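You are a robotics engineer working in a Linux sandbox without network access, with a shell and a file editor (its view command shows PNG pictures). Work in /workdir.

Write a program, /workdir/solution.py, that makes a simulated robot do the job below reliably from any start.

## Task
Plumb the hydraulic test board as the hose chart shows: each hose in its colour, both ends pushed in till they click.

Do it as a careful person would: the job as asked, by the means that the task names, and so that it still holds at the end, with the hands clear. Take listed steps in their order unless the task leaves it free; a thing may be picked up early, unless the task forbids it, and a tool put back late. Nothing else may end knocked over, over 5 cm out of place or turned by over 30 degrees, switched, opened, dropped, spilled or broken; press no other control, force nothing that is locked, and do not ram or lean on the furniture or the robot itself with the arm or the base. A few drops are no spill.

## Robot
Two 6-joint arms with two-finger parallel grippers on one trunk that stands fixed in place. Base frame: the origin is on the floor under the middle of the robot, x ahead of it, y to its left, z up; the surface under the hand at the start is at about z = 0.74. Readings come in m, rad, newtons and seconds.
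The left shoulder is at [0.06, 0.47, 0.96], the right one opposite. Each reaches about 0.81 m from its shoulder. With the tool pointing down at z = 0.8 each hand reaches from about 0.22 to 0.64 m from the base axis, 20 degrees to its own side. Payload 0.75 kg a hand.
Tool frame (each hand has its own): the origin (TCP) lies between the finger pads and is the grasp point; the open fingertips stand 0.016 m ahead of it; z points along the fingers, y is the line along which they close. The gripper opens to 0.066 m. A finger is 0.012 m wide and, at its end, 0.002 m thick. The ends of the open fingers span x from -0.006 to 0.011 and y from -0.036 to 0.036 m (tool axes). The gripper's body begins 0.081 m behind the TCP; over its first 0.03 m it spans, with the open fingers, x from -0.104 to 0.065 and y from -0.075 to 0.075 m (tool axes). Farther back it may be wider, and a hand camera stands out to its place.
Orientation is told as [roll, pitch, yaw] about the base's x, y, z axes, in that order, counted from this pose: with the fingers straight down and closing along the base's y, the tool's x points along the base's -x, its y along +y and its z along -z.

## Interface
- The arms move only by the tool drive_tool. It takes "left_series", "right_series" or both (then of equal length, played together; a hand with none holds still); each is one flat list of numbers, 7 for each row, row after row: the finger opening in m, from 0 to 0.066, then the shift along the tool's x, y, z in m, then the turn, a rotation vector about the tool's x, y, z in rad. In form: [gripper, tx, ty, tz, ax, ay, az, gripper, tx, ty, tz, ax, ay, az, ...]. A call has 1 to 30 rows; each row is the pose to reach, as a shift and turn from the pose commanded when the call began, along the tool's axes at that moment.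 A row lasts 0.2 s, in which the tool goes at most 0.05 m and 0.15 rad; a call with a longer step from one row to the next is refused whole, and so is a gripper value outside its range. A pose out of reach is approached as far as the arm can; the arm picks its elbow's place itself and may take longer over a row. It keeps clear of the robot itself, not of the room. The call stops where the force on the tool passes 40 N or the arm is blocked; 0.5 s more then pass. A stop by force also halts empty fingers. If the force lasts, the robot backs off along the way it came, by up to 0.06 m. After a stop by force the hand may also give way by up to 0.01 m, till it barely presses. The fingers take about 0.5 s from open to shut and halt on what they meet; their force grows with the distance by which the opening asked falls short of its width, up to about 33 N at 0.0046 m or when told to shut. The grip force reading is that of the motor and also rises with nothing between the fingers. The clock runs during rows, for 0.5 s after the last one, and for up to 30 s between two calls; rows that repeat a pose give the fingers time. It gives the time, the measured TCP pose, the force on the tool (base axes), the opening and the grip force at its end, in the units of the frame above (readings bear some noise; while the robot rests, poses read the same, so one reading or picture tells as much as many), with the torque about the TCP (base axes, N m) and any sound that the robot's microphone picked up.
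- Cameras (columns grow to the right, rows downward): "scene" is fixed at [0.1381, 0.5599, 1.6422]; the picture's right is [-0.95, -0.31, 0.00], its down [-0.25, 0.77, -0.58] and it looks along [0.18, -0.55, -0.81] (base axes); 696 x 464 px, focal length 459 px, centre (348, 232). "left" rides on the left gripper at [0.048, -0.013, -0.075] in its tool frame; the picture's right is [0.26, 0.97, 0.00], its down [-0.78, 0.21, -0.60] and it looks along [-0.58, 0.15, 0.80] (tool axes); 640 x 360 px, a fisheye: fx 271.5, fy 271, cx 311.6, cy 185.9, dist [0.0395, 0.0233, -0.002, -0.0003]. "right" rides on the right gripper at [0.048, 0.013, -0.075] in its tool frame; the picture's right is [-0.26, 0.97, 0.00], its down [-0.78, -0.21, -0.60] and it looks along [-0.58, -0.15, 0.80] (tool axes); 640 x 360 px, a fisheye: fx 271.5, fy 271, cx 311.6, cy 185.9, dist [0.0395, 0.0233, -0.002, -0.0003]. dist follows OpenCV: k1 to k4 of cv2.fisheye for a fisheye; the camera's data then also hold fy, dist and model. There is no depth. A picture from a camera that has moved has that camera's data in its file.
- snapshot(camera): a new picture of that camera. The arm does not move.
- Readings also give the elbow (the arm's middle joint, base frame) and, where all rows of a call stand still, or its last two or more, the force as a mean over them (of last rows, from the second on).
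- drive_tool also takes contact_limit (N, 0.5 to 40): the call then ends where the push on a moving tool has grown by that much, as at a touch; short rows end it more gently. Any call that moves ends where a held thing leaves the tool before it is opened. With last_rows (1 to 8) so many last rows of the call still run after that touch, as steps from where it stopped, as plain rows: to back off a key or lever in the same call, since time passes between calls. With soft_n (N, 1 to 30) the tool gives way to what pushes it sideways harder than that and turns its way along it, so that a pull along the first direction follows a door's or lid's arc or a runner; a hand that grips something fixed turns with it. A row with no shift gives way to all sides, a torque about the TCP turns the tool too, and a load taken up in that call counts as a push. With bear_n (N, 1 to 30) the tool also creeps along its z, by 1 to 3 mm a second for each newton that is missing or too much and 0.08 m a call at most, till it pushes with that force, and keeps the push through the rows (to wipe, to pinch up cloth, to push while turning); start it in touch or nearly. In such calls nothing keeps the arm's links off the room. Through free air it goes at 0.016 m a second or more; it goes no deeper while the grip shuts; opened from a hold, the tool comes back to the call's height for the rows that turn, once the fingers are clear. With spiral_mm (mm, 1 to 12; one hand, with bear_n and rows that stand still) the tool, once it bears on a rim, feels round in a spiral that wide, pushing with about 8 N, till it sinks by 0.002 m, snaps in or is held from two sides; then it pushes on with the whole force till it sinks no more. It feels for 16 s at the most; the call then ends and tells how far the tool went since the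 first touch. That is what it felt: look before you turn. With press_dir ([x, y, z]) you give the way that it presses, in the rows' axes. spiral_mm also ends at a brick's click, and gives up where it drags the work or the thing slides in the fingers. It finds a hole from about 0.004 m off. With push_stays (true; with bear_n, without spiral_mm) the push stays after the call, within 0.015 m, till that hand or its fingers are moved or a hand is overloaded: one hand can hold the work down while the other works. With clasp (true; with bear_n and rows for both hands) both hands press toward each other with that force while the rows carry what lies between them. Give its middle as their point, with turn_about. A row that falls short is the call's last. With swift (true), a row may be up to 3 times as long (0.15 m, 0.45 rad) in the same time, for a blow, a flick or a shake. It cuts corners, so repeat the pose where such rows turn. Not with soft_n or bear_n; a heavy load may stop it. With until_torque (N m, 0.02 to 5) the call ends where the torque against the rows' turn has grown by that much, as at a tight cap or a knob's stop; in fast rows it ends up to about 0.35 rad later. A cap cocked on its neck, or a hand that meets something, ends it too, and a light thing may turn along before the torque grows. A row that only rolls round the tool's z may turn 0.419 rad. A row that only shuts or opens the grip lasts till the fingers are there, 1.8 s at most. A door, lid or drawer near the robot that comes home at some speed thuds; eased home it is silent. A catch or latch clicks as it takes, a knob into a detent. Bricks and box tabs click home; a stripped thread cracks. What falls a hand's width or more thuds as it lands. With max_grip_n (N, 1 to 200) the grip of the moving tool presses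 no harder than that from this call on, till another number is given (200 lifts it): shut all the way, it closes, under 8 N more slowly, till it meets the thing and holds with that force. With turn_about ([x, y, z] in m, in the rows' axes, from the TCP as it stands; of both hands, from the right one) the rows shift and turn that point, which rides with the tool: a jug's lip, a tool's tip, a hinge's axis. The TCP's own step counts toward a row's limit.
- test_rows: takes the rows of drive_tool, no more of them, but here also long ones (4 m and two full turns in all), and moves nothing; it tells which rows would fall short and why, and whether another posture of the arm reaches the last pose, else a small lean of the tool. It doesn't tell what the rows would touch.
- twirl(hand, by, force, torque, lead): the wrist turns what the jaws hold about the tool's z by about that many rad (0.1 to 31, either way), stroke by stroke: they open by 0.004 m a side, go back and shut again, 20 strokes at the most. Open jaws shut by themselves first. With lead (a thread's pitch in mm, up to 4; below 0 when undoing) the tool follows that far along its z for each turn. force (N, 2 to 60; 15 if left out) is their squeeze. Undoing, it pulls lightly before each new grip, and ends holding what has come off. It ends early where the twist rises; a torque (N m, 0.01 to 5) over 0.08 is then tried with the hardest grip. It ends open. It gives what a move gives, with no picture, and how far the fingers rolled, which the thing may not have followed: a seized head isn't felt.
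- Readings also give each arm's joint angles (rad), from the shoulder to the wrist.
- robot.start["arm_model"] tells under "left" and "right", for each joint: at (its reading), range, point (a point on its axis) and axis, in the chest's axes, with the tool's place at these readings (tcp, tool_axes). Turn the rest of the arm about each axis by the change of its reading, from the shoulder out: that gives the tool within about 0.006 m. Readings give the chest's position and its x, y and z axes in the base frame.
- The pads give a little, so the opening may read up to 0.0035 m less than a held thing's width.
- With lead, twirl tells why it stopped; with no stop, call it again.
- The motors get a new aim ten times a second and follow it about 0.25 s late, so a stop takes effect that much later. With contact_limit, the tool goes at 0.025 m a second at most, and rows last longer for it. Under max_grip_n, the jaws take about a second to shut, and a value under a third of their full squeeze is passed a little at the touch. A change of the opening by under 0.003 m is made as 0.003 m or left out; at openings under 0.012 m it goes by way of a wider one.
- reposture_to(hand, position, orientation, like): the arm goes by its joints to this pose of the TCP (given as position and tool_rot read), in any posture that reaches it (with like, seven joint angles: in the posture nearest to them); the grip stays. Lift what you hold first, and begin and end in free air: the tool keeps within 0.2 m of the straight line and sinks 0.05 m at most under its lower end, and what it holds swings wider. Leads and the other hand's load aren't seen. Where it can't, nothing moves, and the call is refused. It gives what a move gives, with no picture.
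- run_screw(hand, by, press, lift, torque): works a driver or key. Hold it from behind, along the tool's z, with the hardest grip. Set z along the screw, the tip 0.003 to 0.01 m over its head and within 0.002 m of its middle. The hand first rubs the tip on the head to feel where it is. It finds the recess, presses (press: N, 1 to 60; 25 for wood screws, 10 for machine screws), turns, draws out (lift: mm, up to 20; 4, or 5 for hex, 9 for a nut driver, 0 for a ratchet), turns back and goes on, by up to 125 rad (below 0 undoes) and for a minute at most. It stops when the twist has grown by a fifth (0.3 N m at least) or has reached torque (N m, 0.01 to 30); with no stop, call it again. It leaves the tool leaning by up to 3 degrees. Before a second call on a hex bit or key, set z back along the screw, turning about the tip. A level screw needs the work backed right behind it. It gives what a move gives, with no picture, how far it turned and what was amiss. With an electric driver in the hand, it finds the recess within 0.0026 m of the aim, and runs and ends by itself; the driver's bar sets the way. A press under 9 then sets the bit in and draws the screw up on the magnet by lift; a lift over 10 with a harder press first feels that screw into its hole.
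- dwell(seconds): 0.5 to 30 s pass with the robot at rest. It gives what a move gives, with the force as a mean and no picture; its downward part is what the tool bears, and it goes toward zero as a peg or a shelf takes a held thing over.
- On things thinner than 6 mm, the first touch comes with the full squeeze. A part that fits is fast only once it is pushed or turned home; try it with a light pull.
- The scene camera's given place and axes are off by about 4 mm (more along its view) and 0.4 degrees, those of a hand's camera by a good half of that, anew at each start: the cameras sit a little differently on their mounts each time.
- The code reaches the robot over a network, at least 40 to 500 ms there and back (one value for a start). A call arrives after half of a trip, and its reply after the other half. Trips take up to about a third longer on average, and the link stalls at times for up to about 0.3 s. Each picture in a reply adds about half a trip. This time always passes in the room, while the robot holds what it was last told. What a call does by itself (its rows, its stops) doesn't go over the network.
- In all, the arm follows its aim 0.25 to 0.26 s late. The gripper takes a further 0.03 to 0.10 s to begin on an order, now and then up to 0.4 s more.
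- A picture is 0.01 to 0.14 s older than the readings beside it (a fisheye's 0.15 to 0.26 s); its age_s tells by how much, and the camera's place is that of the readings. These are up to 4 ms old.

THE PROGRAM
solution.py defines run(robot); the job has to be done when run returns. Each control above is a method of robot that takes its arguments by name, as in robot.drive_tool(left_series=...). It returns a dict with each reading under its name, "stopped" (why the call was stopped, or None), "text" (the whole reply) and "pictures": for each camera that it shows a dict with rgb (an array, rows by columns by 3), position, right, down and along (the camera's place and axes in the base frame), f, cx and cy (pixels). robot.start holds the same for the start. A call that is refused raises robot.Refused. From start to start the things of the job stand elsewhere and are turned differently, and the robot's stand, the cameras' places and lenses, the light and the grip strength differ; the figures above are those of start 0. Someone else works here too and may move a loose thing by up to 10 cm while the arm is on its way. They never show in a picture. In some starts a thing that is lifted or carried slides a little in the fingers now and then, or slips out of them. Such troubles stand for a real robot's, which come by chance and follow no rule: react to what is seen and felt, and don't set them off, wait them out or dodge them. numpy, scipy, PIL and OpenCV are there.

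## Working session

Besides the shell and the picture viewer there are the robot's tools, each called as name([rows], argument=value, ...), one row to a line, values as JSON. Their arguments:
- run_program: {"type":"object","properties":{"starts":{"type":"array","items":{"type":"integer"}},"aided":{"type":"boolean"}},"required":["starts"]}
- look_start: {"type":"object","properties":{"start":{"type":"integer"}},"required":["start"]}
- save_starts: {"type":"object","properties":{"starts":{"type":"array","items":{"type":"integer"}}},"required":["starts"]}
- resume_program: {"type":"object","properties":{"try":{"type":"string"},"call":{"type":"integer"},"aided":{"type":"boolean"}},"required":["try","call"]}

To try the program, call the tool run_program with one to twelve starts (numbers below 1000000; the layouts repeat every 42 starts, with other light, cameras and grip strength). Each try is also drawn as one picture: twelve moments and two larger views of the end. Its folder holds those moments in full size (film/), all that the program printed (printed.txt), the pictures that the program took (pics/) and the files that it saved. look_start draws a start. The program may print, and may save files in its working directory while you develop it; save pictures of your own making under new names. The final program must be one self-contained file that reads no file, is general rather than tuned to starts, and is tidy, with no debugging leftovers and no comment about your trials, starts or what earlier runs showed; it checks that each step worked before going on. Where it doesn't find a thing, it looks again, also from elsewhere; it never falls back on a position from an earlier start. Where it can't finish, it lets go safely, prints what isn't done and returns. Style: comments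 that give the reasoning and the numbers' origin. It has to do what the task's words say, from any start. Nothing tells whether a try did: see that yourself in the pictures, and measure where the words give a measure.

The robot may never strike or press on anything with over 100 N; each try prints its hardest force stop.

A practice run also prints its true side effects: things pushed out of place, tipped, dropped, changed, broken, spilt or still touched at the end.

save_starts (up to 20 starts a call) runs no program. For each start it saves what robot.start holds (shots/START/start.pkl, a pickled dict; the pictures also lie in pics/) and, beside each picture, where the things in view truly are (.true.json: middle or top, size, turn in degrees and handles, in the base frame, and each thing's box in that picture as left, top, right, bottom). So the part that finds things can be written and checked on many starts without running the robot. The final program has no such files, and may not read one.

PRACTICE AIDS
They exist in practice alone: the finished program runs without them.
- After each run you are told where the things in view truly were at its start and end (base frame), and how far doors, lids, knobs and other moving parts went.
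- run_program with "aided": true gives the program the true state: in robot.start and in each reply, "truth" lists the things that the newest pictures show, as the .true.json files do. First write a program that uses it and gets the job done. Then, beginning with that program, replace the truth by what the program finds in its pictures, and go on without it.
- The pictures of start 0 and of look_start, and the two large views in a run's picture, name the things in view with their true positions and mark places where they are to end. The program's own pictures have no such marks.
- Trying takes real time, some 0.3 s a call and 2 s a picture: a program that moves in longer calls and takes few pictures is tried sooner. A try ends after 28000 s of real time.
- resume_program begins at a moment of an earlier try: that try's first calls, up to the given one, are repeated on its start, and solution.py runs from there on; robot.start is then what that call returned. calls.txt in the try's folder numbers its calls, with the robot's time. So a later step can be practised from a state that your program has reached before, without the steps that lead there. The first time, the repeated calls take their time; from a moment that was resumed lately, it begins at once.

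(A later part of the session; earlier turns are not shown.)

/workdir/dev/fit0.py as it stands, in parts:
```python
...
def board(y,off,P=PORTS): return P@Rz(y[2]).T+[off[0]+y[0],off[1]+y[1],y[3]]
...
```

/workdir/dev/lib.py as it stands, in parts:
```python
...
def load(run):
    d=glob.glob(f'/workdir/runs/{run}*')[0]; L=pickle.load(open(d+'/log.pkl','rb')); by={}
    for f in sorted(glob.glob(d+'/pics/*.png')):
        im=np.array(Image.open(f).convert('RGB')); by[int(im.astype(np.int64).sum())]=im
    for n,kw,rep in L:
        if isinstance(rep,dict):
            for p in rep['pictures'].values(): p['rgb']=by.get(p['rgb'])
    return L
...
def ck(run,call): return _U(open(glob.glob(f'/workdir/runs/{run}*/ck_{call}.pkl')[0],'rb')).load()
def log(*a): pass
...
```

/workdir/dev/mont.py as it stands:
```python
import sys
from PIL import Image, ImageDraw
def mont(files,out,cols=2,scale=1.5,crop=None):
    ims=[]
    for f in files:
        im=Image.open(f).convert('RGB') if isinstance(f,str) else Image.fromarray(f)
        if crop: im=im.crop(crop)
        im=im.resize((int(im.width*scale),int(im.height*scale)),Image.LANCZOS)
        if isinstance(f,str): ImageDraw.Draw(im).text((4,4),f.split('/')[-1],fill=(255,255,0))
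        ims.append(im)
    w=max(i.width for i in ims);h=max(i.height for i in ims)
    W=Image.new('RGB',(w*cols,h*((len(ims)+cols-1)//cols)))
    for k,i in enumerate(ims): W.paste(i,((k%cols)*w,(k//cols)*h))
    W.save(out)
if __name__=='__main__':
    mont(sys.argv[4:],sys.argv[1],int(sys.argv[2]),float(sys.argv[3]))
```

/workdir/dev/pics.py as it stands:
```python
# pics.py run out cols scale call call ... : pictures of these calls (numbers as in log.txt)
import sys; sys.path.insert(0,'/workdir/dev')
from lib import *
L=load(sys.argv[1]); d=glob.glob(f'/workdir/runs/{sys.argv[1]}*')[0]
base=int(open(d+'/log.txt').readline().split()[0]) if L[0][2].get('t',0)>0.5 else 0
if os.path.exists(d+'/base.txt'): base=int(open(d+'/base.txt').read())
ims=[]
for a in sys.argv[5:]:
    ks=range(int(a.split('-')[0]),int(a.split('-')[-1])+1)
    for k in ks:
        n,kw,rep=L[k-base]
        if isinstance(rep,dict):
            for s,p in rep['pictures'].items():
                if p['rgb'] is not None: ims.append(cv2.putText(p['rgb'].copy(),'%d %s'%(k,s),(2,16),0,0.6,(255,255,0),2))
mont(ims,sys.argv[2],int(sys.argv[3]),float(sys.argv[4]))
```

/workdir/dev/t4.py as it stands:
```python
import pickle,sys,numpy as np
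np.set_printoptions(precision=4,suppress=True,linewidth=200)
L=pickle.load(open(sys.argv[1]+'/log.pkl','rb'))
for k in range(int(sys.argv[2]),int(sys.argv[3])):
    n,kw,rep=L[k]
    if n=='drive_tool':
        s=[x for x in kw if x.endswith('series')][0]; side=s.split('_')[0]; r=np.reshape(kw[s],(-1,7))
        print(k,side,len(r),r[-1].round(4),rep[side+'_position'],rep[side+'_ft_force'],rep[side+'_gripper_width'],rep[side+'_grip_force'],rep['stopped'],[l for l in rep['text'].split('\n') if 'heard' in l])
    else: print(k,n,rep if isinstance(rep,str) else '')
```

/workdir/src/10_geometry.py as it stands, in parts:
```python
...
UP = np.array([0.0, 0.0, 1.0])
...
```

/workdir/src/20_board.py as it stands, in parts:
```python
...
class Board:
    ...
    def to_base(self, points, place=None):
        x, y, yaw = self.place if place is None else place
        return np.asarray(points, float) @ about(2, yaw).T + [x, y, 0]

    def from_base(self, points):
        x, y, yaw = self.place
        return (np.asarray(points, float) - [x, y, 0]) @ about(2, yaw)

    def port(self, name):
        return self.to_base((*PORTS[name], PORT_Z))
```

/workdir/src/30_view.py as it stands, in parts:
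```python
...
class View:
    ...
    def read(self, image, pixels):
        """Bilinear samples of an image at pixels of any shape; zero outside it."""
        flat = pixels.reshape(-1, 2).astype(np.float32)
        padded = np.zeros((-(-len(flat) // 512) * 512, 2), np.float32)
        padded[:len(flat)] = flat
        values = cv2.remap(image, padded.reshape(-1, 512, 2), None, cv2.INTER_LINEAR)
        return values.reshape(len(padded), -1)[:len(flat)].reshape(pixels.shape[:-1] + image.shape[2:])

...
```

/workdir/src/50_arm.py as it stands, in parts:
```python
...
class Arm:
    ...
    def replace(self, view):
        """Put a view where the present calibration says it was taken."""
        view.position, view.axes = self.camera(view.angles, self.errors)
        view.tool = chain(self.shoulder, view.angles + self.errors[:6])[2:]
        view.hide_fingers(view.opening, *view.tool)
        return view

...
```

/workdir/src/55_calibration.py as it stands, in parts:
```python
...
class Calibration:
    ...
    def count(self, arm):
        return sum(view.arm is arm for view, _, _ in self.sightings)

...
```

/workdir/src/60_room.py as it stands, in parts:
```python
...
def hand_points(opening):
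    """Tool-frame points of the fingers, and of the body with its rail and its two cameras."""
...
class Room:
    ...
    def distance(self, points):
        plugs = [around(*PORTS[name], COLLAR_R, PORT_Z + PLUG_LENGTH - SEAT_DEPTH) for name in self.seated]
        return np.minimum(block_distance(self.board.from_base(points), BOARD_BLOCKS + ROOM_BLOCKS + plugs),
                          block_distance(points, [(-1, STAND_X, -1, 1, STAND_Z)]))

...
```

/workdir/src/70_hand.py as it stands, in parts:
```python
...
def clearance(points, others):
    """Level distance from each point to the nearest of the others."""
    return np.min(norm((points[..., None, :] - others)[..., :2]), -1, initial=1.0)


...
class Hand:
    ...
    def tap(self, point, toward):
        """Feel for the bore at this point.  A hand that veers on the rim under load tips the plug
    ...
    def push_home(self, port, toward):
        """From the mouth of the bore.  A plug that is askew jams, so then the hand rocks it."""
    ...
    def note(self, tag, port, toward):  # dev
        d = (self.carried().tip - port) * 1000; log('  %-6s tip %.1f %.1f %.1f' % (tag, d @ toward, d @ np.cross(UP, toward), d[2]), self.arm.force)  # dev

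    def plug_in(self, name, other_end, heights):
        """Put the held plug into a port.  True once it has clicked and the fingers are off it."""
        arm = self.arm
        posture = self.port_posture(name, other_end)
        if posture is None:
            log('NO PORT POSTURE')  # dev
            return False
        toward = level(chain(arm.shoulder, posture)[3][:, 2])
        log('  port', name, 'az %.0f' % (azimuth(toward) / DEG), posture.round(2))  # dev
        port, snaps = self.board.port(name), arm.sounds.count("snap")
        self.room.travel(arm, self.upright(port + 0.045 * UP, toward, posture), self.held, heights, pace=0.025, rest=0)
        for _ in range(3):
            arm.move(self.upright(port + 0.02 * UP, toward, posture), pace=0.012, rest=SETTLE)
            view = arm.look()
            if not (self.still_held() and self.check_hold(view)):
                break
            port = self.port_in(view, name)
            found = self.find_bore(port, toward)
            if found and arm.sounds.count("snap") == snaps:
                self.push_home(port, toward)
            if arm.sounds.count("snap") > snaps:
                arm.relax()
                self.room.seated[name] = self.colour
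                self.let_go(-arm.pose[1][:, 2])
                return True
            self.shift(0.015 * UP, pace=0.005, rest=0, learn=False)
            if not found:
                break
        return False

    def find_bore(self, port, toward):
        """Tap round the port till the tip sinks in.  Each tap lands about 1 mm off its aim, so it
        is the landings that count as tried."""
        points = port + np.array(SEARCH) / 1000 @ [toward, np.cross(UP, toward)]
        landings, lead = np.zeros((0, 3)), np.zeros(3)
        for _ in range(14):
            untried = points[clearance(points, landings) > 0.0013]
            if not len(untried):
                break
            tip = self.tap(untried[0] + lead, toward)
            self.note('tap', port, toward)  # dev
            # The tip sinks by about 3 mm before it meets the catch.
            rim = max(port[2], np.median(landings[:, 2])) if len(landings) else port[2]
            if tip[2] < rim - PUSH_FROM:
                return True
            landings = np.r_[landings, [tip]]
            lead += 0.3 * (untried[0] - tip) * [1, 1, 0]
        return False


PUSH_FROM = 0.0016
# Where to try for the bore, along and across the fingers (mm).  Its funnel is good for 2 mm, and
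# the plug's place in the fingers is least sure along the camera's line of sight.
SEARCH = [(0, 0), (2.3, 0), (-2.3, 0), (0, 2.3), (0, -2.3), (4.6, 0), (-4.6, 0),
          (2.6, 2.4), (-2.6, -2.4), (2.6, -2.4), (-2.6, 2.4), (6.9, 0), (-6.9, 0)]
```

```bash
cd /workdir; for d in $(ls -d runs/* | tail -2); do grep -v "rings\|close look\|above" $d/log.txt | cut -c1-120; done
```

```text
15 40s left [-0.  -0.2  0.3 -0.1 -1.8 -1.5 -0.   1.9 -1.1 -0.1 -0.  -0. ] [ 0.3542 -0.0358  0.0003] [1.024 1.003 0.975]
28 77s right [-0.4  0.2 -0.4  1.1 -0.5  4.8  1.5 -0.1  1.9  0.1 -0.1  0. ] [ 0.3538 -0.0359 -0.0009] [0.987 0.991 1.026]
29 80s [0.17 0.12 0.24 0.2  0.17 0.24 0.29 0.23 0.17 0.26 0.25 0.28 0.23 0.31]
29 80s   ck
29 80s == plug green 3 anchor None
31 83s  near ends green ['mid [0.3891 0.2526 0.7463] az -175 dip 1 s 0.72']
40 98s   picked mid [0.3895 0.2529 0.7447] az -175 dip -1 s 0.79 [true [-4.5  0.1  1.3] dip 0] miss [-0.6 -0.  -0.5] the
41 100s   landing [0.402 0.139 0.746]
42 103s   dangle mid [0.307  0.1306 0.9703] az -175 dip 20 s 1.00 [-0.82  0.36  1.37 -0.23  1.6  -0.89]
42 103s   port 3 az -25 [-1.27  0.79  1.54  1.45  0.64 -2.01]
45 109s   hold: slide 0.0 score 0.51 w 0.0121 [true [-5.   0.9 -0.7] dip 89]
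46 112s   tap 0.0 0.0 tip 1.2 0.4 -3.4 [ 2.1 -4.1 10.4]
47 114s HEARD snap
47 114s   push   tip 1.7 0.1 -9.2 [-2.4  6.4 27.7]
48 116s STOPPED left joints allow a turn about the tool's z of: [4.887, -1.047] | stops so far: 1, the hardest at 40 N |
49 118s STOPPED left joints allow a turn about the tool's z of: [4.887, -1.047] | stops so far: 2, the hardest at 40 N |
50 118s   hold: slide 0.0 score 0.37 w 0.0118 [true [-3.3 -0.1 -0.4] dip 76]
51 120s STOPPED left joints allow a turn about the tool's z of: [4.887, -1.047] | stops so far: 3, the hardest at 40 N |
51 120s   tap 1.8 0.0 tip -3.9 0.7 -7.8 [ 0.6 -1.  -1.8]
52 121s   push   tip -3.3 0.7 -7.8 [ 2.9 -3.8 18.7]
53 124s   rock   tip -3.7 0.6 -9.2 [  7.7 -17.    4.5]
54 127s   rock   tip -3.6 0.7 -9.3 [-0.8  4.9 19. ]
55 128s STOPPED left joints allow a turn about the tool's z of: [4.887, -1.047] | stops so far: 4, the hardest at 40 N |
56 130s STOPPED left joints allow a turn about the tool's z of: [4.887, -1.047] | stops so far: 5, the hardest at 40 N |
57 130s   hold: slide -1.5 score 0.38 w 0.0109 [true [-2.3 -1.6  0.3] dip 78]
58 132s STOPPED left joints allow a turn about the tool's z of: [4.887, -1.047] | stops so far: 6, the hardest at 40 N |
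58 132s   tap 0.0 0.0 tip -4.9 0.9 -7.2 [ 0.9 -1.1 -0.5]
59 134s   push   tip -4.0 0.4 -7.0 [ 0.7  3.1 20.1]
60 136s   rock   tip -5.0 0.5 -7.6 [  6.2 -16.5   6.3]
61 139s   rock   tip -4.9 0.6 -7.7 [-1.4  7.6 21. ]
62 141s STOPPED left joints allow a turn about the tool's z of: [4.887, -1.047] | stops so far: 7, the hardest at 40 N |
63 142s STOPPED left joints allow a turn about the tool's z of: [4.887, -1.047] | stops so far: 8, the hardest at 40 N |
64 142s   hold: slide 0.0 score 0.36 w 0.0105 [true [-1.1 -1.  -0.5] dip 76]
65 144s STOPPED left joints allow a turn about the tool's z of: [4.887, -1.047] | stops so far: 9, the hardest at 40 N |
65 144s   tap -1.8 0.0 tip -5.7 0.8 -7.1 [ 1.9 -0.8 -0.9]
66 146s   push   tip -5.3 0.8 -7.2 [  4.1 -12.5  16.2]
67 149s   rock   tip -5.5 0.2 -7.4 [  5.3 -12.7   7.2]
68 151s   rock   tip -5.6 0.5 -7.7 [-0.9  9.3 21.9]
69 153s STOPPED left joints allow a turn about the tool's z of: [5.061, -1.047] | stops so far: 10, the hardest at 40 N 
70 155s STOPPED left joints allow a turn about the tool's z of: [4.887, -1.047] | stops so far: 11, the hardest at 40 N 
71 155s   hold: slide 0.0 score 0.35 w 0.0109 [true [-0.9 -1.2 -0.6] dip 76]
72 156s STOPPED left joints allow a turn about the tool's z of: [4.887, -1.047] | stops so far: 12, the hardest at 40 N 
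72 156s   tap -1.8 0.0 tip -6.1 0.3 -6.9 [ 0.9 -0.5 -0.2]
73 158s   push   tip -6.0 0.6 -7.0 [ 4.9 -5.2 17.8]
74 161s   rock   tip -5.9 0.1 -7.4 [ 4.  -9.1 10.4]
75 164s   rock   tip -6.0 0.4 -7.5 [-2.1  8.6 20.8]
76 165s STOPPED left joints allow a turn about the tool's z of: [4.887, -1.047] | stops so far: 13, the hardest at 40 N 
77 167s STOPPED left joints allow a turn about the tool's z of: [4.887, -1.047] | stops so far: 14, the hardest at 40 N 
78 167s   hold: slide -0.5 score 0.37 w 0.0105 [true [-0.5 -1.6 -0.5] dip 76]
79 169s STOPPED left joints allow a turn about the tool's z of: [4.887, -1.047] | stops so far: 15, the hardest at 40 N 
79 169s   tap 0.0 1.8 tip -6.5 0.3 -6.5 [ 2.  -1.1 -0.5]
80 170s   push   tip -5.9 0.4 -6.6 [ 4.  -6.2 19.2]
81 173s   rock   tip -7.0 0.1 -7.4 [  7.6 -16.9   4.7]
82 176s   rock   tip -6.8 0.2 -7.5 [-0.7  8.6 20.5]
83 178s STOPPED left joints allow a turn about the tool's z of: [5.061, -1.047] | stops so far: 16, the hardest at 40 N 
84 179s STOPPED left joints allow a turn about the tool's z of: [4.887, -1.047] | stops so far: 17, the hardest at 40 N 
85 179s   hold: slide -0.5 score 0.36 w 0.0105 [true [-0.1 -1.5  0. ] dip 76]
86 181s STOPPED left joints allow a turn about the tool's z of: [4.887, -1.047] | stops so far: 18, the hardest at 40 N 
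86 181s   tap 0.0 -1.8 tip -6.7 0.5 -6.3 [ 1.3 -2.6 -1.1]
87 183s   push   tip -6.2 0.6 -6.4 [ 4.1 -8.7 19.2]
88 185s   rock   tip -7.2 0.3 -6.9 [  5.3 -13.2   8.6]
89 188s   rock   tip -6.9 0.5 -7.3 [-1.3 10.2 21.5]
90 190s STOPPED left joints allow a turn about the tool's z of: [4.887, -1.047] | stops so far: 19, the hardest at 40 N 
90 190s   port 3 az -25 [-1.27  0.79  1.54  1.45  0.64 -2.01]
91 191s STOPPED left joints allow a turn about the tool's z of: [4.887, -1.047] | stops so far: 20, the hardest at 40 N 
92 193s STOPPED left joints allow a turn about the tool's z of: [4.887, -1.047] | stops so far: 21, the hardest at 40 N 
93 193s   hold: slide -1.0 score 0.30 w 0.0105 [true [ 0.4 -1.7 -0.7] dip 77]
94 197s HEARD pop
94 197s   tap    tip 0.7 -0.6 1.1 [ 0.4 -2.4  7.4]
95 200s   tap    tip 3.4 0.3 1.0 [ 0.2 -0.4  9.8]
96 203s   tap    tip -2.6 -1.9 1.1 [-0.7 -0.2  9.8]
97 207s   tap    tip -1.7 -0.9 1.2 [-0.2  0.4  9.5]
98 210s   tap    tip 0.6 2.0 1.0 [ 0.6 -0.1  8. ]
99 214s   tap    tip -1.4 -4.1 0.9 [-1.6 -0.3  9.1]
100 217s   tap    tip 1.5 -1.8 1.0 [0.  0.9 9.8]
101 220s   tap    tip 0.3 -2.5 1.0 [-0.3  2.   9.1]
102 224s   tap    tip -4.4 0.4 0.3 [ 0.2 -2.4  9. ]
103 227s   tap    tip 3.6 3.9 0.9 [0.  0.6 9.5]
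104 231s   tap    tip 1.4 2.2 0.7 [-1.6  7.9 11. ]
105 234s   tap    tip -2.9 1.2 0.8 [-2.7  8.9 11.9]
106 238s   tap    tip 7.7 1.4 0.9 [-1.8  6.   9.2]
107 241s   tap    tip 5.8 -1.0 0.8 [-2.1  7.9 10.5]
109 247s   dangle mid [0.5731 0.2647 0.9767] az -178 dip 65 s 1.00 [-0.46  0.38  1.37  0.26  0.97 -0.56]
113 256s   laid mid [0.344  0.2641 0.7461] az 180 dip -0 s 1.00 [-0.46  0.78  1.58 -0.27  1.38 -0.32]
113 256s   ck
113 256s == plug green 3 anchor None
122 271s   picked mid [0.3504 0.262  0.7467] az 123 dip -1 s 0.66 [true [-4.4  0.   0.3] dip 0] miss [-1.2  0.7 -1.1] th
123 272s   landing [0.402 0.139 0.746]
124 275s   dangle mid [0.3489 0.2211 0.968 ] az 123 dip 20 s 1.00 [-0.75  0.32  1.43  0.07  1.67  0.24]
124 275s   port 3 az -25 [-1.27  0.79  1.54  1.47  0.65 -2.03]
127 282s   hold: slide -0.5 score 0.50 w 0.0105 [true [-3.8  0.1 -0.6] dip 90]
128 285s   tap 0.0 0.0 tip 1.0 0.2 -3.8 [ 0.7  0.1 10.4]
129 286s HEARD snap
129 286s   push   tip 1.6 0.2 -9.5 [-3.8 11.  28.4]
130 289s STOPPED left joints allow a turn about the tool's z of: [4.887, -1.047] | stops so far: 22, the hardest at 40 N
131 290s STOPPED left joints allow a turn about the tool's z of: [4.887, -1.047] | stops so far: 23, the hardest at 40 N
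132 290s   hold: slide -0.5 score 0.44 w 0.0109 [true [-2.5 -1.3 -0.8] dip 78]
133 292s STOPPED left joints allow a turn about the tool's z of: [5.061, -1.047] | stops so far: 24, the hardest at 40 N
133 292s   tap 1.8 0.0 tip -4.4 0.5 -7.5 [ 0.5 -1.3  0.1]
134 294s   push   tip -4.1 0.5 -7.7 [  5.5 -10.   23.4]
135 296s   rock   tip -3.7 0.2 -9.0 [  7.8 -16.6  10.7]
136 299s   rock   tip -3.6 0.4 -9.2 [-1.7 10.8 28. ]
137 301s STOPPED left joints allow a turn about the tool's z of: [5.061, -1.047] | stops so far: 25, the hardest at 40 N
138 303s STOPPED left joints allow a turn about the tool's z of: [4.887, -1.047] | stops so far: 26, the hardest at 40 N
139 303s   hold: slide -1.0 score 0.41 w 0.0109 [true [-1.6 -1.6 -0.3] dip 77]
140 306s   tap 0.0 0.0 tip -3.1 -0.3 -6.8 [-4.2  3.  13.8]
141 308s   push   tip -2.4 -0.1 -7.9 [-4.3 14.1 28.7]
142 311s   rock   tip -1.7 0.8 -8.9 [  9.3 -21.    9.1]
143 314s   rock   tip -1.4 0.8 -9.1 [-1.4  9.7 26.4]
144 316s STOPPED left joints allow a turn about the tool's z of: [4.887, -1.047] | stops so far: 27, the hardest at 40 N
145 317s STOPPED left joints allow a turn about the tool's z of: [4.887, -1.047] | stops so far: 28, the hardest at 40 N
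146 317s   hold: slide -0.5 score 0.40 w 0.0109 [true [-2.1 -1.4 -0.4] dip 79]
147 319s STOPPED left joints allow a turn about the tool's z of: [5.061, -1.047] | stops so far: 29, the hardest at 40 N
147 319s   tap -1.8 0.0 tip -5.5 0.3 -7.1 [ 1.4 -1.9 -1.4]
148 321s   push   tip -5.3 0.6 -7.3 [ 3.9 -5.5 23.3]
149 324s   rock   tip -5.2 0.6 -9.0 [  8.2 -20.1   9.3]
150 326s   rock   tip -5.2 0.7 -9.3 [ 0.3  8.  25.2]
151 328s STOPPED left joints allow a turn about the tool's z of: [5.061, -1.047] | stops so far: 30, the hardest at 40 N
152 330s STOPPED left joints allow a turn about the tool's z of: [4.887, -1.047] | stops so far: 31, the hardest at 40 N
153 330s   hold: slide -1.0 score 0.37 w 0.0109 [true [-0.5 -1.5  0.4] dip 77]
154 334s   tap -1.8 0.0 tip -4.6 0.1 -6.4 [-2.6  1.2 12.7]
155 335s   push   tip -3.6 0.1 -8.4 [-3.3  8.9 27.8]
156 338s   rock   tip -2.1 0.5 -9.8 [ 11.1 -23.1   6.8]
157 341s   rock   tip -3.1 0.5 -10.0 [ 0.2  6.6 24.9]
158 343s STOPPED left joints allow a turn about the tool's z of: [5.061, -1.047] | stops so far: 32, the hardest at 40 N
159 345s STOPPED left joints allow a turn about the tool's z of: [4.887, -1.047] | stops so far: 33, the hardest at 40 N
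160 345s   hold: slide -1.5 score 0.36 w 0.0105 [true [-0.7 -2.4  0.1] dip 78]
161 346s STOPPED left joints allow a turn about the tool's z of: [5.061, -1.047] | stops so far: 34, the hardest at 40 N
161 346s   tap 0.0 1.8 tip -7.4 0.8 -6.6 [ 2.1 -2.1 -0.6]
162 348s   push   tip -7.0 0.7 -6.8 [ 4.2 -8.1 25.2]
163 351s   rock   tip -7.2 0.6 -9.7 [  9.4 -20.5   8.6]
164 354s   rock   tip -7.0 0.9 -10.0 [ 0.6  7.  23.9]
165 355s STOPPED left joints allow a turn about the tool's z of: [5.061, -0.873] | stops so far: 35, the hardest at 40 N
166 358s STOPPED left joints allow a turn about the tool's z of: [4.887, -1.047] | stops so far: 36, the hardest at 40 N
167 358s   hold: slide -2.5 score 0.32 w 0.0105 [true [ 0.4 -1.8  1.1] dip 77]
168 361s   tap 0.0 -1.8 tip -1.6 -0.2 -7.7 [-3.2  3.6 12.2]
169 363s   push   tip -1.7 0.3 -9.1 [-0.8 -1.6 26.9]
170 366s   rock   tip -2.2 0.5 -9.5 [  4.  -10.9  12.1]
171 368s   rock   tip -2.1 0.4 -9.5 [-4.4 13.4 28.2]
172 370s STOPPED left joints allow a turn about the tool's z of: [5.061, -1.047] | stops so far: 37, the hardest at 40 N
172 370s NO PORT POSTURE
173 372s STOPPED left joints allow a turn about the tool's z of: [4.887, -1.047] | stops so far: 38, the hardest at 40 N
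173 372s   dangle mid [ 0.3463 -0.05    0.7922] az 103 dip 87 s 1.00 [-0.46  0.38  1.39  0.27  0.94 -0.57]
174 373s STOPPED left joints allow a turn about the tool's z of: [4.887, -1.222] | stops so far: 39, the hardest at 40 N
176 383s LOST
176 383s   ck
176 383s LIMIT
176 383s real 882 cpu 7
15 39s left [-1.1 -0.  -0.1  2.4 -1.6 -4.2  1.7  2.4 -1.3 -0.  -0.1 -0. ] [ 0.3035 -0.0354 -0.0053] [0.96  0.999 1.041]
28 76s right [-0.6  0.   0.2  0.6 -0.1 -1.1 -1.5  0.9  2.9 -0.2 -0.1 -0. ] [ 0.3019 -0.0365 -0.0073] [0.938 1.003 1.068]
29 78s [0.15 0.07 0.16 0.2  0.22 0.11 0.21 0.17 0.15 0.17 0.15 0.19 0.22 0.24]
29 78s   ck
29 78s == plug green 4 anchor None
31 81s  near ends green ['mid [ 0.2586 -0.2447  0.746 ] az 178 dip 0 s 0.73']
40 98s   picked mid [ 0.2579 -0.2444  0.7444] az 179 dip -1 s 0.70 [true [ 70.1 508.4   1.6] dip 0] miss [-1.1 -0.7 -0.6
41 99s   landing [ 0.321 -0.293  0.746]
42 102s   dangle mid [ 0.2224 -0.2897  0.9698] az 179 dip 20 s 1.00 [ 0.65 -0.17  2.06  0.19  1.5   0.63]
42 102s   port 4 az 80 [ 0.78  0.46  2.3  -0.89 -0.63  0.37]
45 110s   hold: slide 0.0 score 0.53 w 0.0122 [true [ 24.4 356.7 -73. ] dip 0]
46 113s   tap 0.0 0.0 tip 1.1 -0.6 -2.9 [0.8 0.3 9.9]
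47 115s HEARD snap
47 115s   push   tip 1.7 -1.1 -10.4 [-4.2 -4.6 30.1]
48 117s HEARD pop
50 118s   hold: slide -0.5 score 0.49 w 0.0122 [true [ 26.6 357.4 -70.3] dip 0]
51 122s   tap 1.8 0.0 tip 2.8 -2.5 -1.0 [-1.7 -0.4 13.6]
52 123s   push   tip 5.5 -3.0 -4.1 [-6.2 -6.  33.2]
53 126s STOPPED right joints allow a turn about the tool's z of: [2.618, -3.491] | stops so far: 1, the hardest at 40 N 
53 126s   rock   tip -5.2 -3.5 -15.1 [2.4 4.8 0.4]
54 128s   rock   tip -5.3 -4.2 -15.5 [ -7.3 -11.7  18.2]
57 132s   hold: slide -7.0 score 0.29 w 0.0122 [true [ 25.6 357.  -78.4] dip 0]
58 135s   tap 0.0 0.0 tip -3.8 0.5 -8.3 [-0.6  1.1  4.3]
59 137s   push   tip -4.5 0.4 -8.9 [ 2.4  5.8 19.7]
60 139s STOPPED right joints allow a turn about the tool's z of: [2.618, -1.745] | stops so far: 2, the hardest at 45 N 
60 139s   rock   tip -6.1 1.2 -8.4 [-0.3  0.7  2.5]
61 142s   rock   tip -6.1 1.0 -8.8 [-6.1 -3.7 17.8]
64 145s   hold: slide 0.0 score 0.23 w 0.0122 [true [ 23.8 357.3 -75.3] dip 0]
65 148s   tap -1.8 0.0 tip -4.0 -1.2 -7.1 [1.4 0.3 2.9]
66 150s   push   tip -5.0 -0.6 -8.7 [-0.5  0.5 25.6]
67 152s STOPPED right joints allow a turn about the tool's z of: [2.618, -1.745] | stops so far: 3, the hardest at 45 N 
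67 152s   rock   tip -4.5 -0.5 -8.4 [-0.1  2.1  2.2]
68 155s   rock   tip -5.0 -0.6 -8.6 [-4.1  2.1 14.6]
71 158s   hold: slide 0.5 score 0.27 w 0.0122 [true [ 22.8 357.8 -73.5] dip 0]
72 162s   tap -1.8 0.0 tip -1.9 -0.3 -5.1 [1.8 2.  3.7]
73 164s   push   tip -3.1 -0.0 -8.6 [-10.4 -12.1  30.9]
74 166s STOPPED right joints allow a turn about the tool's z of: [2.618, -1.745] | stops so far: 4, the hardest at 48 N 
74 166s   rock   tip -2.5 0.1 -8.0 [-0.7  0.9  1.4]
75 168s   rock   tip -2.7 -0.0 -8.4 [-5.4 -5.3 17.1]
78 172s   hold: slide 0.0 score 0.25 w 0.0122 [true [ 26.1 356.3 -75.1] dip 0]
79 175s   tap 0.0 1.8 tip -1.1 3.9 -7.4 [-0.8 -0.2  4.1]
80 177s   push   tip -1.6 3.1 -9.0 [ 0.  -1.2 25.8]
81 180s   rock   tip -2.1 3.2 -8.9 [ 2.9  5.1 14.1]
82 182s   rock   tip -2.0 3.2 -8.9 [-2.2 -4.4 16.4]
85 186s   hold: slide 0.0 score 0.25 w 0.0122 [true [ 25.3 355.7 -74.2] dip 0]
86 189s   tap 0.0 -1.8 tip -2.1 -1.4 -6.8 [1.1 0.7 4.2]
87 191s   push   tip -3.2 -1.4 -8.9 [-0.3 -2.2 25.8]
88 194s   rock   tip -3.6 -1.3 -8.9 [ 4.6  6.5 11.2]
89 196s   rock   tip -3.6 -1.2 -8.9 [-3.5 -0.7 15. ]
90 198s NO PORT POSTURE
91 203s   dangle mid [ 0.4952 -0.4003  0.9737] az 178 dip 65 s 1.00 [ 0.21  0.01  1.9  -0.15  0.77  0.3 ]
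95 212s   laid mid [ 0.2692 -0.3963  0.7461] az 180 dip -0 s 1.00 [0.21 0.55 2.11 0.15 1.12 0.11]
95 212s   ck
95 212s == plug green 4 anchor None
104 226s   picked mid [ 0.2727 -0.3934  0.7459] az -113 dip 11 s 0.78 [true [ 55.3 657.4   0.1] dip 0] miss [-0.9 -1.3  
105 227s   landing [ 0.321 -0.293  0.746]
106 230s   dangle mid [ 0.2807 -0.3842  0.9689] az -114 dip 20 s 1.00 [ 0.55 -0.17  2.07 -0.17  1.49 -0.58]
106 230s   port 4 az 80 [ 0.78  0.46  2.29 -0.88 -0.64  0.37]
109 238s   hold: slide 0.0 score 0.48 w 0.0107 [true [ 26.5 357.1 -71.7] dip 0]
110 241s   tap 0.0 0.0 tip 1.8 -1.0 -3.2 [1.  0.8 8.4]
111 243s HEARD snap
111 243s   push   tip 2.2 -0.9 -10.6 [-4.8 -3.2 23.1]
112 245s HEARD pop
114 246s   hold: slide 0.0 score 0.52 w 0.0107 [true [ 28.4 357.4 -70.5] dip 0]
115 250s   tap 1.8 0.0 tip 3.3 -0.7 -1.2 [-3.4 -0.6 12.4]
116 251s STOPPED right joints allow a turn about the tool's z of: [2.618, -3.491] | stops so far: 5, the hardest at 48 N
116 251s   push   tip 5.0 -1.3 -1.6 [ 0.7  2.2 -1.5]
117 253s STOPPED right joints allow a turn about the tool's z of: [2.618, -3.491] | stops so far: 6, the hardest at 48 N
117 253s   rock   tip 6.3 -1.1 -2.0 [ 1.2  2.3 -0.4]
118 256s   rock   tip 6.4 -1.2 -2.2 [-9.3 -6.3 33.9]
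121 259s   hold: slide -1.5 score 0.46 w 0.0107 [true [ 29.4 356.8 -71.4] dip 0]
122 263s   tap 0.0 0.0 tip 1.2 0.1 -1.6 [-1.2 -0.9 11.8]
123 264s HEARD snap
123 264s   push   tip 2.7 -0.9 -10.6 [-2.8 -0.6 23.7]
124 266s HEARD pop
126 268s   hold: slide 0.0 score 0.47 w 0.0107 [true [ 29.4 356.  -71.5] dip 0]
127 271s   tap -1.8 0.0 tip -0.3 0.1 -1.0 [-5.4 -4.6 13.8]
128 273s HEARD snap
128 273s   push   tip 2.0 -0.7 -10.2 [ 0.7  1.6 18.2]
129 274s HEARD pop
131 276s   hold: slide 0.0 score 0.47 w 0.0107 [true [ 29.3 356.4 -71.1] dip 0]
132 279s   tap -1.8 0.0 tip 1.4 -0.3 -1.7 [-0.4  2.6 11.3]
133 281s HEARD snap
133 281s   push   tip 2.1 -0.6 -10.3 [-1.9 -4.4 25.3]
134 283s HEARD pop
136 284s   hold: slide 0.0 score 0.47 w 0.0107 [true [ 28.6 355.9 -71.7] dip 0]
137 288s   tap 0.0 1.8 tip 1.0 -0.4 -1.7 [1.6 4.  7.8]
138 289s HEARD snap
138 289s   push   tip 1.6 -0.5 -10.2 [-0.5  4.8 16.4]
139 291s HEARD pop
141 293s   hold: slide 0.0 score 0.52 w 0.0107 [true [ 27.9 357.8 -71.4] dip 0]
142 296s   tap 0.0 -1.8 tip 1.9 -3.5 -1.0 [-1.1 -2.3 13.2]
143 298s STOPPED right joints allow a turn about the tool's z of: [2.618, -3.316] | stops so far: 7, the hardest at 48 N
143 298s   push   tip 3.4 -3.8 -1.5 [0.2 1.6 0.2]
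144 300s STOPPED right joints allow a turn about the tool's z of: [2.618, -3.491] | stops so far: 8, the hardest at 48 N
144 300s   rock   tip 5.1 -4.4 -1.0 [0.5 1.7 1.8]
145 303s   rock   tip 5.2 -4.6 -2.1 [-10.  -11.5  37.5]
146 304s   port 4 az 80 [ 0.78  0.47  2.29 -0.88 -0.64  0.37]
149 307s   hold: slide -1.5 score 0.50 w 0.0107 [true [ 26.1 355.5 -73.5] dip 0]
150 311s   tap    tip 2.8 -0.8 -0.9 [-0.7  1.2  7.5]
151 314s   tap    tip 0.5 -0.5 -1.0 [-1.1 -0.5  9.3]
152 317s   tap    tip -1.3 -2.1 -0.6 [ 0.   2.1 12.8]
153 320s   tap    tip -2.0 -0.1 -0.4 [-2.4 -4.8 14.3]
154 323s   tap    tip -0.4 3.5 -0.6 [-3.1 -4.9 16.8]
155 327s   tap    tip 0.7 -2.8 -0.8 [-5.  -7.  16.3]
156 330s   tap    tip 4.0 -0.9 -2.5 [2.  2.2 9.3]
157 331s HEARD snap
157 331s   push   tip 3.9 -0.8 -10.0 [-6.2 -4.4 24. ]
160 336s   ck
160 336s LIMIT
160 336s real 774 cpu 7
```

```bash
cd /workdir; python3 - <<'E'
s=open('src/70_hand.py').read()
a=s.index("    def find_bore(self, port, toward):")
s=s[:a]+'''    def find_bore(self, port, toward):
        """Tap round the port till the tip sinks in, and give the rim's level as felt, or None.
        The first tap is meant for the rim: the tip's height is known to 1 mm only, and it sinks
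        by no more than 2 to 4 mm before it meets the catch.  Each tap lands about 1 mm off its
        aim, so it is the landings that count as tried."""
        across = np.cross(UP, toward)
        points = port + np.array(SEARCH) / 1000 @ [toward, across]
        landings, lead, aim = np.zeros((0, 3)), np.zeros(3), port + 0.0052 * across
        for _ in range(15):
            tip = self.tap(aim + lead, toward)
            self.note('tap', port, toward)  # dev
            landings = np.r_[landings, [tip]]
            rim = landings[:, 2].max()
            if tip[2] < rim - SUNK:
                return rim
            untried = points[clearance(points, landings[landings[:, 2] > rim - SUNK]) > 0.0013]
            if not len(untried) or abs(rim - port[2]) > 0.005:
                break
            lead += (aim - tip) * [0.3, 0.3, 0]
            aim = np.r_[untried[0, :2], rim]
        return None


SUNK = 0.0013
# Where to try for the bore, along and across the fingers (mm).  Its funnel is good for 2 mm, and
# the plug's place in the fingers is least sure along the camera's line of sight.
SEARCH = [(0, 0), (2.3, 0), (-2.3, 0), (0, -2.3), (0, 2.3), (4.6, 0), (-4.6, 0),
          (2.6, 2.4), (-2.6, -2.4), (2.6, -2.4), (-2.6, 2.4), (6.9, 0), (-6.9, 0)]
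'''
s=s.replace('''            found = self.find_bore(port, toward)
            if found and arm.sounds.count("snap") == snaps:
                self.push_home(port, toward)
''','''            rim = self.find_bore(port, toward)
            if rim and arm.sounds.count("snap") == snaps:
                self.push_home(np.r_[port[:2], rim], toward)
''').replace('''            if not found:
                break
        return False

    def find_bore''','''            if not rim:
                break
        return False

    def find_bore''')
open('src/70_hand.py','w').write(s)
E
grep -n "^7[0-9] \|^8[0-9] " runs/030_start1/log.txt | cut -c1-220; python3 dev/t4.py runs/030_start1 76 86; python3 dev/pics.py 030_start1 v/a.png 2 1.0 72-84
```

```text
30:70 156s   ck
31:70 156s == plug green stick base anchor 3
32:72 162s  loose end? ['mid [0.3697 0.1579 0.7474] az 107 dip 8 s 0.69[true [-3.7  0.1  0.6] dip 17]', 'mid [0.3714 0.157  0.7587] az 107 dip 6 s 0.67[true [ -5.4   1.  -10.7] dip 17]', 'mid [0.3806 0.141  0.7748] az -6
33:76 170s   close look mid [0.3696 0.158  0.7468] az 109 dip 17 s 0.71 [true [-3.6  0.   1.2] dip 17]
34:78 176s   above mid [0.3697 0.1577 0.7471] az 108 dip 17 s 0.74 now 0.80 firm [24. 52.  0.  0.  4.] 0.0240 [-0.86  0.85  1.31  0.14  1.32  0.33]
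35:83 183s STOPPED left joints allow a turn about the tool's z of: [2.618, -3.316] | stops so far: 1, the hardest at 40 N | stopped in row 1 (left hand): the force on the tool passed its limit at 40 N (the readings are 
36:84 185s   picked mid [0.3698 0.1575 0.7472] az 109 dip 17 s 0.73 [true [-3.8  0.5  0.8] dip 17] miss [ -3.1  -0.5 -10. ] theta 52.7 back 27.0 n -5.0 y -1.7 w 0.0118
37:85 186s   port stick base az -95 [-0.76  0.99  1.09  2.   -0.75 -1.48]
38:88 194s   hold: slide -1.5 swing 15 score 0.54 (raw -1.5 15) w 0.0118 [true [-4.1  3.   1.1] dip 89]
76 snapshot 
77 left 23 [ 0.024   0.031  -0.004   0.0293 -0.7429 -0.2098  1.649 ] [0.3725, 0.1498, 0.7849] [1.7, -1.2, 3.7] 0.0239 0.1 None []
78 snapshot 
79 left 8 [ 0.024  -0.009  -0.0002  0.0235  0.0008  0.008   0.0028] [0.374, 0.1514, 0.7692] [-8.6, 11.7, 20.0] 0.0242 1.1 None []
80 left 1 [ 0.024   0.0059 -0.0001 -0.0235 -0.001  -0.0193 -0.0049] [0.372, 0.1518, 0.7695] [9.2, -10.5, -7.9] 0.0239 0.0 None []
81 left 6 [ 0.024  -0.0066 -0.002   0.0275  0.0009  0.0193  0.0049] [0.3734, 0.1514, 0.769] [-5.5, 6.9, 25.4] 0.0245 2.0 None []
82 snapshot 
83 left 2 [0. 0. 0. 0. 0. 0. 0.] [0.3722, 0.151, 0.7674] [-2.3, 2.3, 0.6] 0.0121 33.1 stopped in row 1 (left hand): the force on the tool passed its limit at 40 N (the readings are from after the stop); the commanded pose is now the measured one []
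84 left 2 [0. 0. 0. 0. 0. 0. 0.] [0.373, 0.1518, 0.7671] [-2.6, 3.8, 0.8] 0.0118 33.4 None []
85 left 3 [ 0.      0.01    0.0027 -0.0473 -0.015  -0.0446 -0.0082] [0.3759, 0.1485, 0.8038] [0.8, -0.5, -7.6] 0.0118 32.7 None []
```

View /workdir/v/a.png

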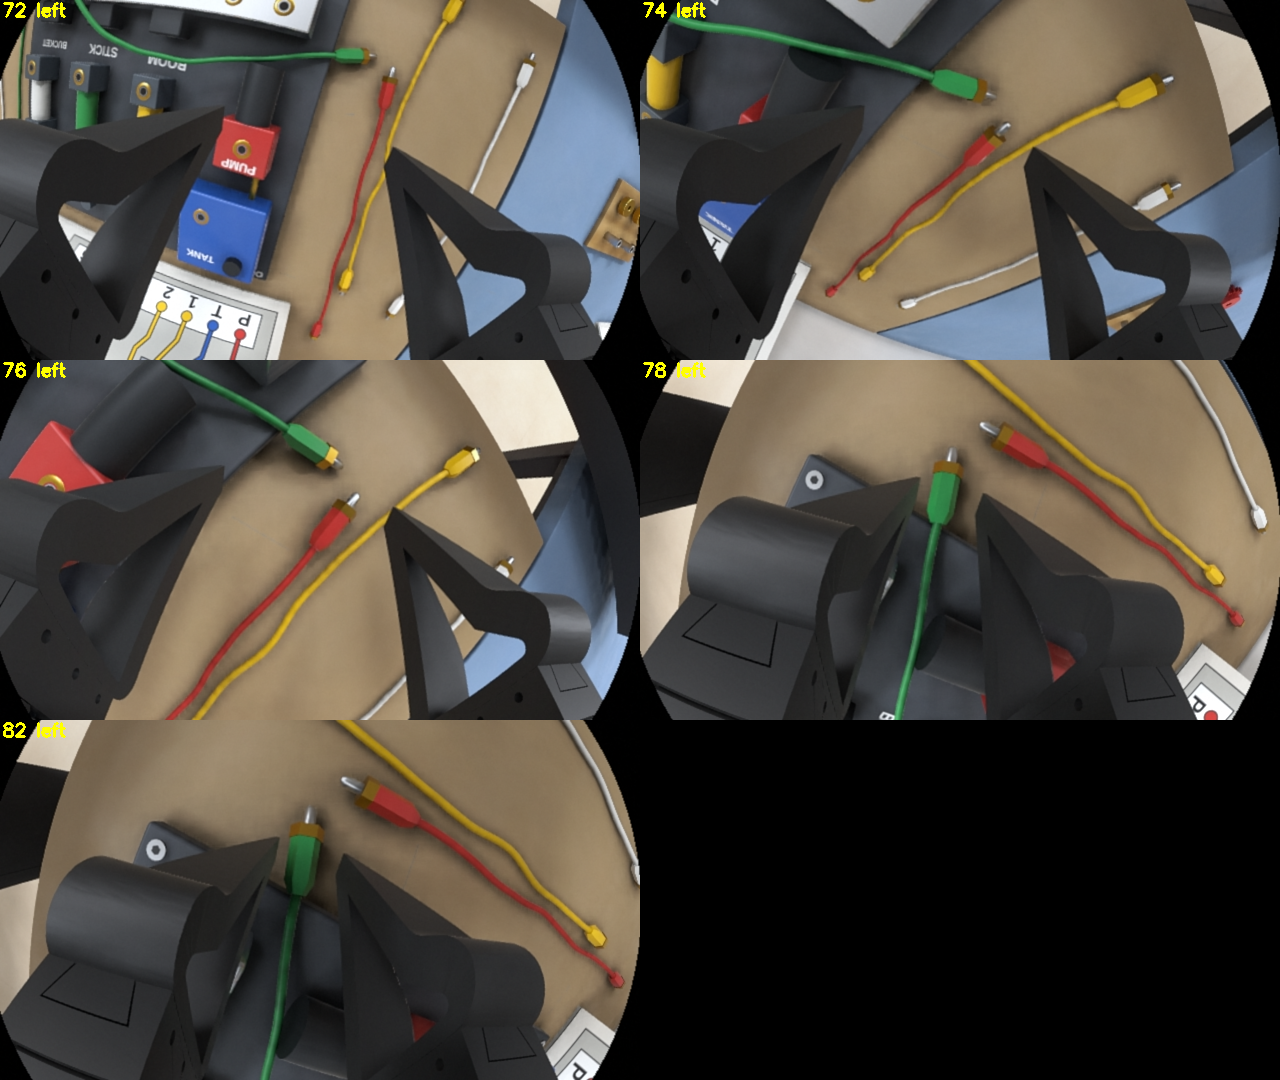

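```bash
cd /workdir; cat > dev/j4.py <<'E'
import sys; sys.path.insert(0,'/workdir/dev')
from lib import *
L=pickle.load(open('runs/030_start1/log.pkl','rb')); job=ck('030_start1',70); a=job.hands[0].arm; room=job.room
for k in (79,81,83,84):
    rep=L[k][2]; a.note(rep); p,R=a.pose
    print(k,'tcp board',job.board.from_base(p),'w',a.width,'F',rep['left_ft_force'],'T',rep['left_torque'])
    for name,P in zip(('fingers','body'),hand_points(a.width)):
        W=p+P@R.T; d=room.distance(W); i=d.argsort()[:2]; print('  ',name,d[i],P[i].tolist(),job.board.from_base(W[i]))
    for c in ((0.016,0.155,0.78),(0.016,0.14,0.78),(0.0,0.155,0.78),(-0.026,0.155,0.78),(0.045,0.13,0.778)):
        print('   corner',c,'in tool',((job.board.to_base(c)-p)@R).round(4))
E
python3 dev/j4.py
```

```text
79 tcp board [0.0224 0.1834 0.7676] w 0.0242 F [-8.6, 11.7, 20.0] T [-0.97, 0.22, -0.18]
   fingers [0.0031 0.0051] [[-0.012, -0.0301, -0.02], [-0.006, -0.0141, 0.016]] [[-0.001   0.1572  0.7823]
 [ 0.0088  0.1793  0.7506]]
   body [0.0457 0.0462] [[-0.099, 0.0, -0.095], [-0.099, 0.021, -0.095]] [[0.0595 0.0627 0.8214]
 [0.0796 0.0689 0.8213]]
   corner (0.016, 0.155, 0.78) in tool [-0.0193 -0.0145 -0.0205]
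   corner (0.016, 0.14, 0.78) in tool [-0.0328 -0.0188 -0.0255]
   corner (0.0, 0.155, 0.78) in tool [-0.015  -0.0298 -0.0187]
   corner (-0.026, 0.155, 0.78) in tool [-0.008  -0.0546 -0.0159]
   corner (0.045, 0.13, 0.778) in tool [-0.0503  0.006  -0.0302]
81 tcp board [0.0218 0.1834 0.7674] w 0.0245 F [-5.5, 6.9, 25.4] T [-0.69, 0.66, -0.2]
   fingers [0.0031 0.005 ] [[-0.012, -0.03025, -0.02], [-0.006, -0.01425, 0.016]] [[-0.0018  0.1572  0.7822]
 [ 0.008   0.1793  0.7505]]
   body [0.046  0.0462] [[-0.099, 0.0, -0.095], [-0.099, 0.021, -0.095]] [[0.0586 0.0628 0.8214]
 [0.0787 0.0688 0.8212]]
   corner (0.016, 0.155, 0.78) in tool [-0.0195 -0.0138 -0.0206]
   corner (0.016, 0.14, 0.78) in tool [-0.033  -0.0182 -0.0257]
   corner (0.0, 0.155, 0.78) in tool [-0.0153 -0.0292 -0.0189]
   corner (-0.026, 0.155, 0.78) in tool [-0.0083 -0.0541 -0.016 ]
   corner (0.045, 0.13, 0.778) in tool [-0.0504  0.0067 -0.0303]
83 tcp board [0.0206 0.183  0.7658] w 0.0121 F [-2.3, 2.3, 0.6] T [-0.02, -0.07, -0.03]
   fingers [0.0037 0.0058] [[-0.012, -0.02405, -0.02], [-0.006, -0.00805, 0.016]] [[0.0028 0.1587 0.7806]
 [0.0126 0.1808 0.7488]]
   body [0.0438 0.0444] [[-0.099, 0.021, -0.095], [-0.099, 0.0, -0.095]] [[0.077  0.0679 0.819 ]
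 [0.0568 0.062  0.8193]]
   corner (0.016, 0.155, 0.78) in tool [-0.0189 -0.0125 -0.0222]
   corner (0.016, 0.14, 0.78) in tool [-0.0324 -0.0167 -0.0273]
   corner (0.0, 0.155, 0.78) in tool [-0.0148 -0.0278 -0.0204]
   corner (-0.026, 0.155, 0.78) in tool [-0.0081 -0.0528 -0.0175]
   corner (0.045, 0.13, 0.778) in tool [-0.0496  0.0084 -0.0321]
84 tcp board [0.0214 0.1838 0.7655] w 0.0118 F [-2.6, 3.8, 0.8] T [-0.16, -0.23, -0.06]
   fingers [0.0045 0.0066] [[-0.012, -0.023899999999999998, -0.02], [-0.006, -0.0079, 0.016]] [[0.0039 0.1594 0.7803]
 [0.0136 0.1815 0.7485]]
   body [0.0442 0.0444] [[-0.099, 0.0, -0.095], [-0.099, 0.021, -0.095]] [[0.0584 0.0631 0.8192]
 [0.0785 0.0692 0.819 ]]
   corner (0.016, 0.155, 0.78) in tool [-0.0193 -0.0136 -0.0226]
   corner (0.016, 0.14, 0.78) in tool [-0.0327 -0.018  -0.0277]
   corner (0.0, 0.155, 0.78) in tool [-0.015  -0.029  -0.0208]
   corner (-0.026, 0.155, 0.78) in tool [-0.0081 -0.0539 -0.0179]
   corner (0.045, 0.13, 0.778) in tool [-0.0501  0.007  -0.0324]
```

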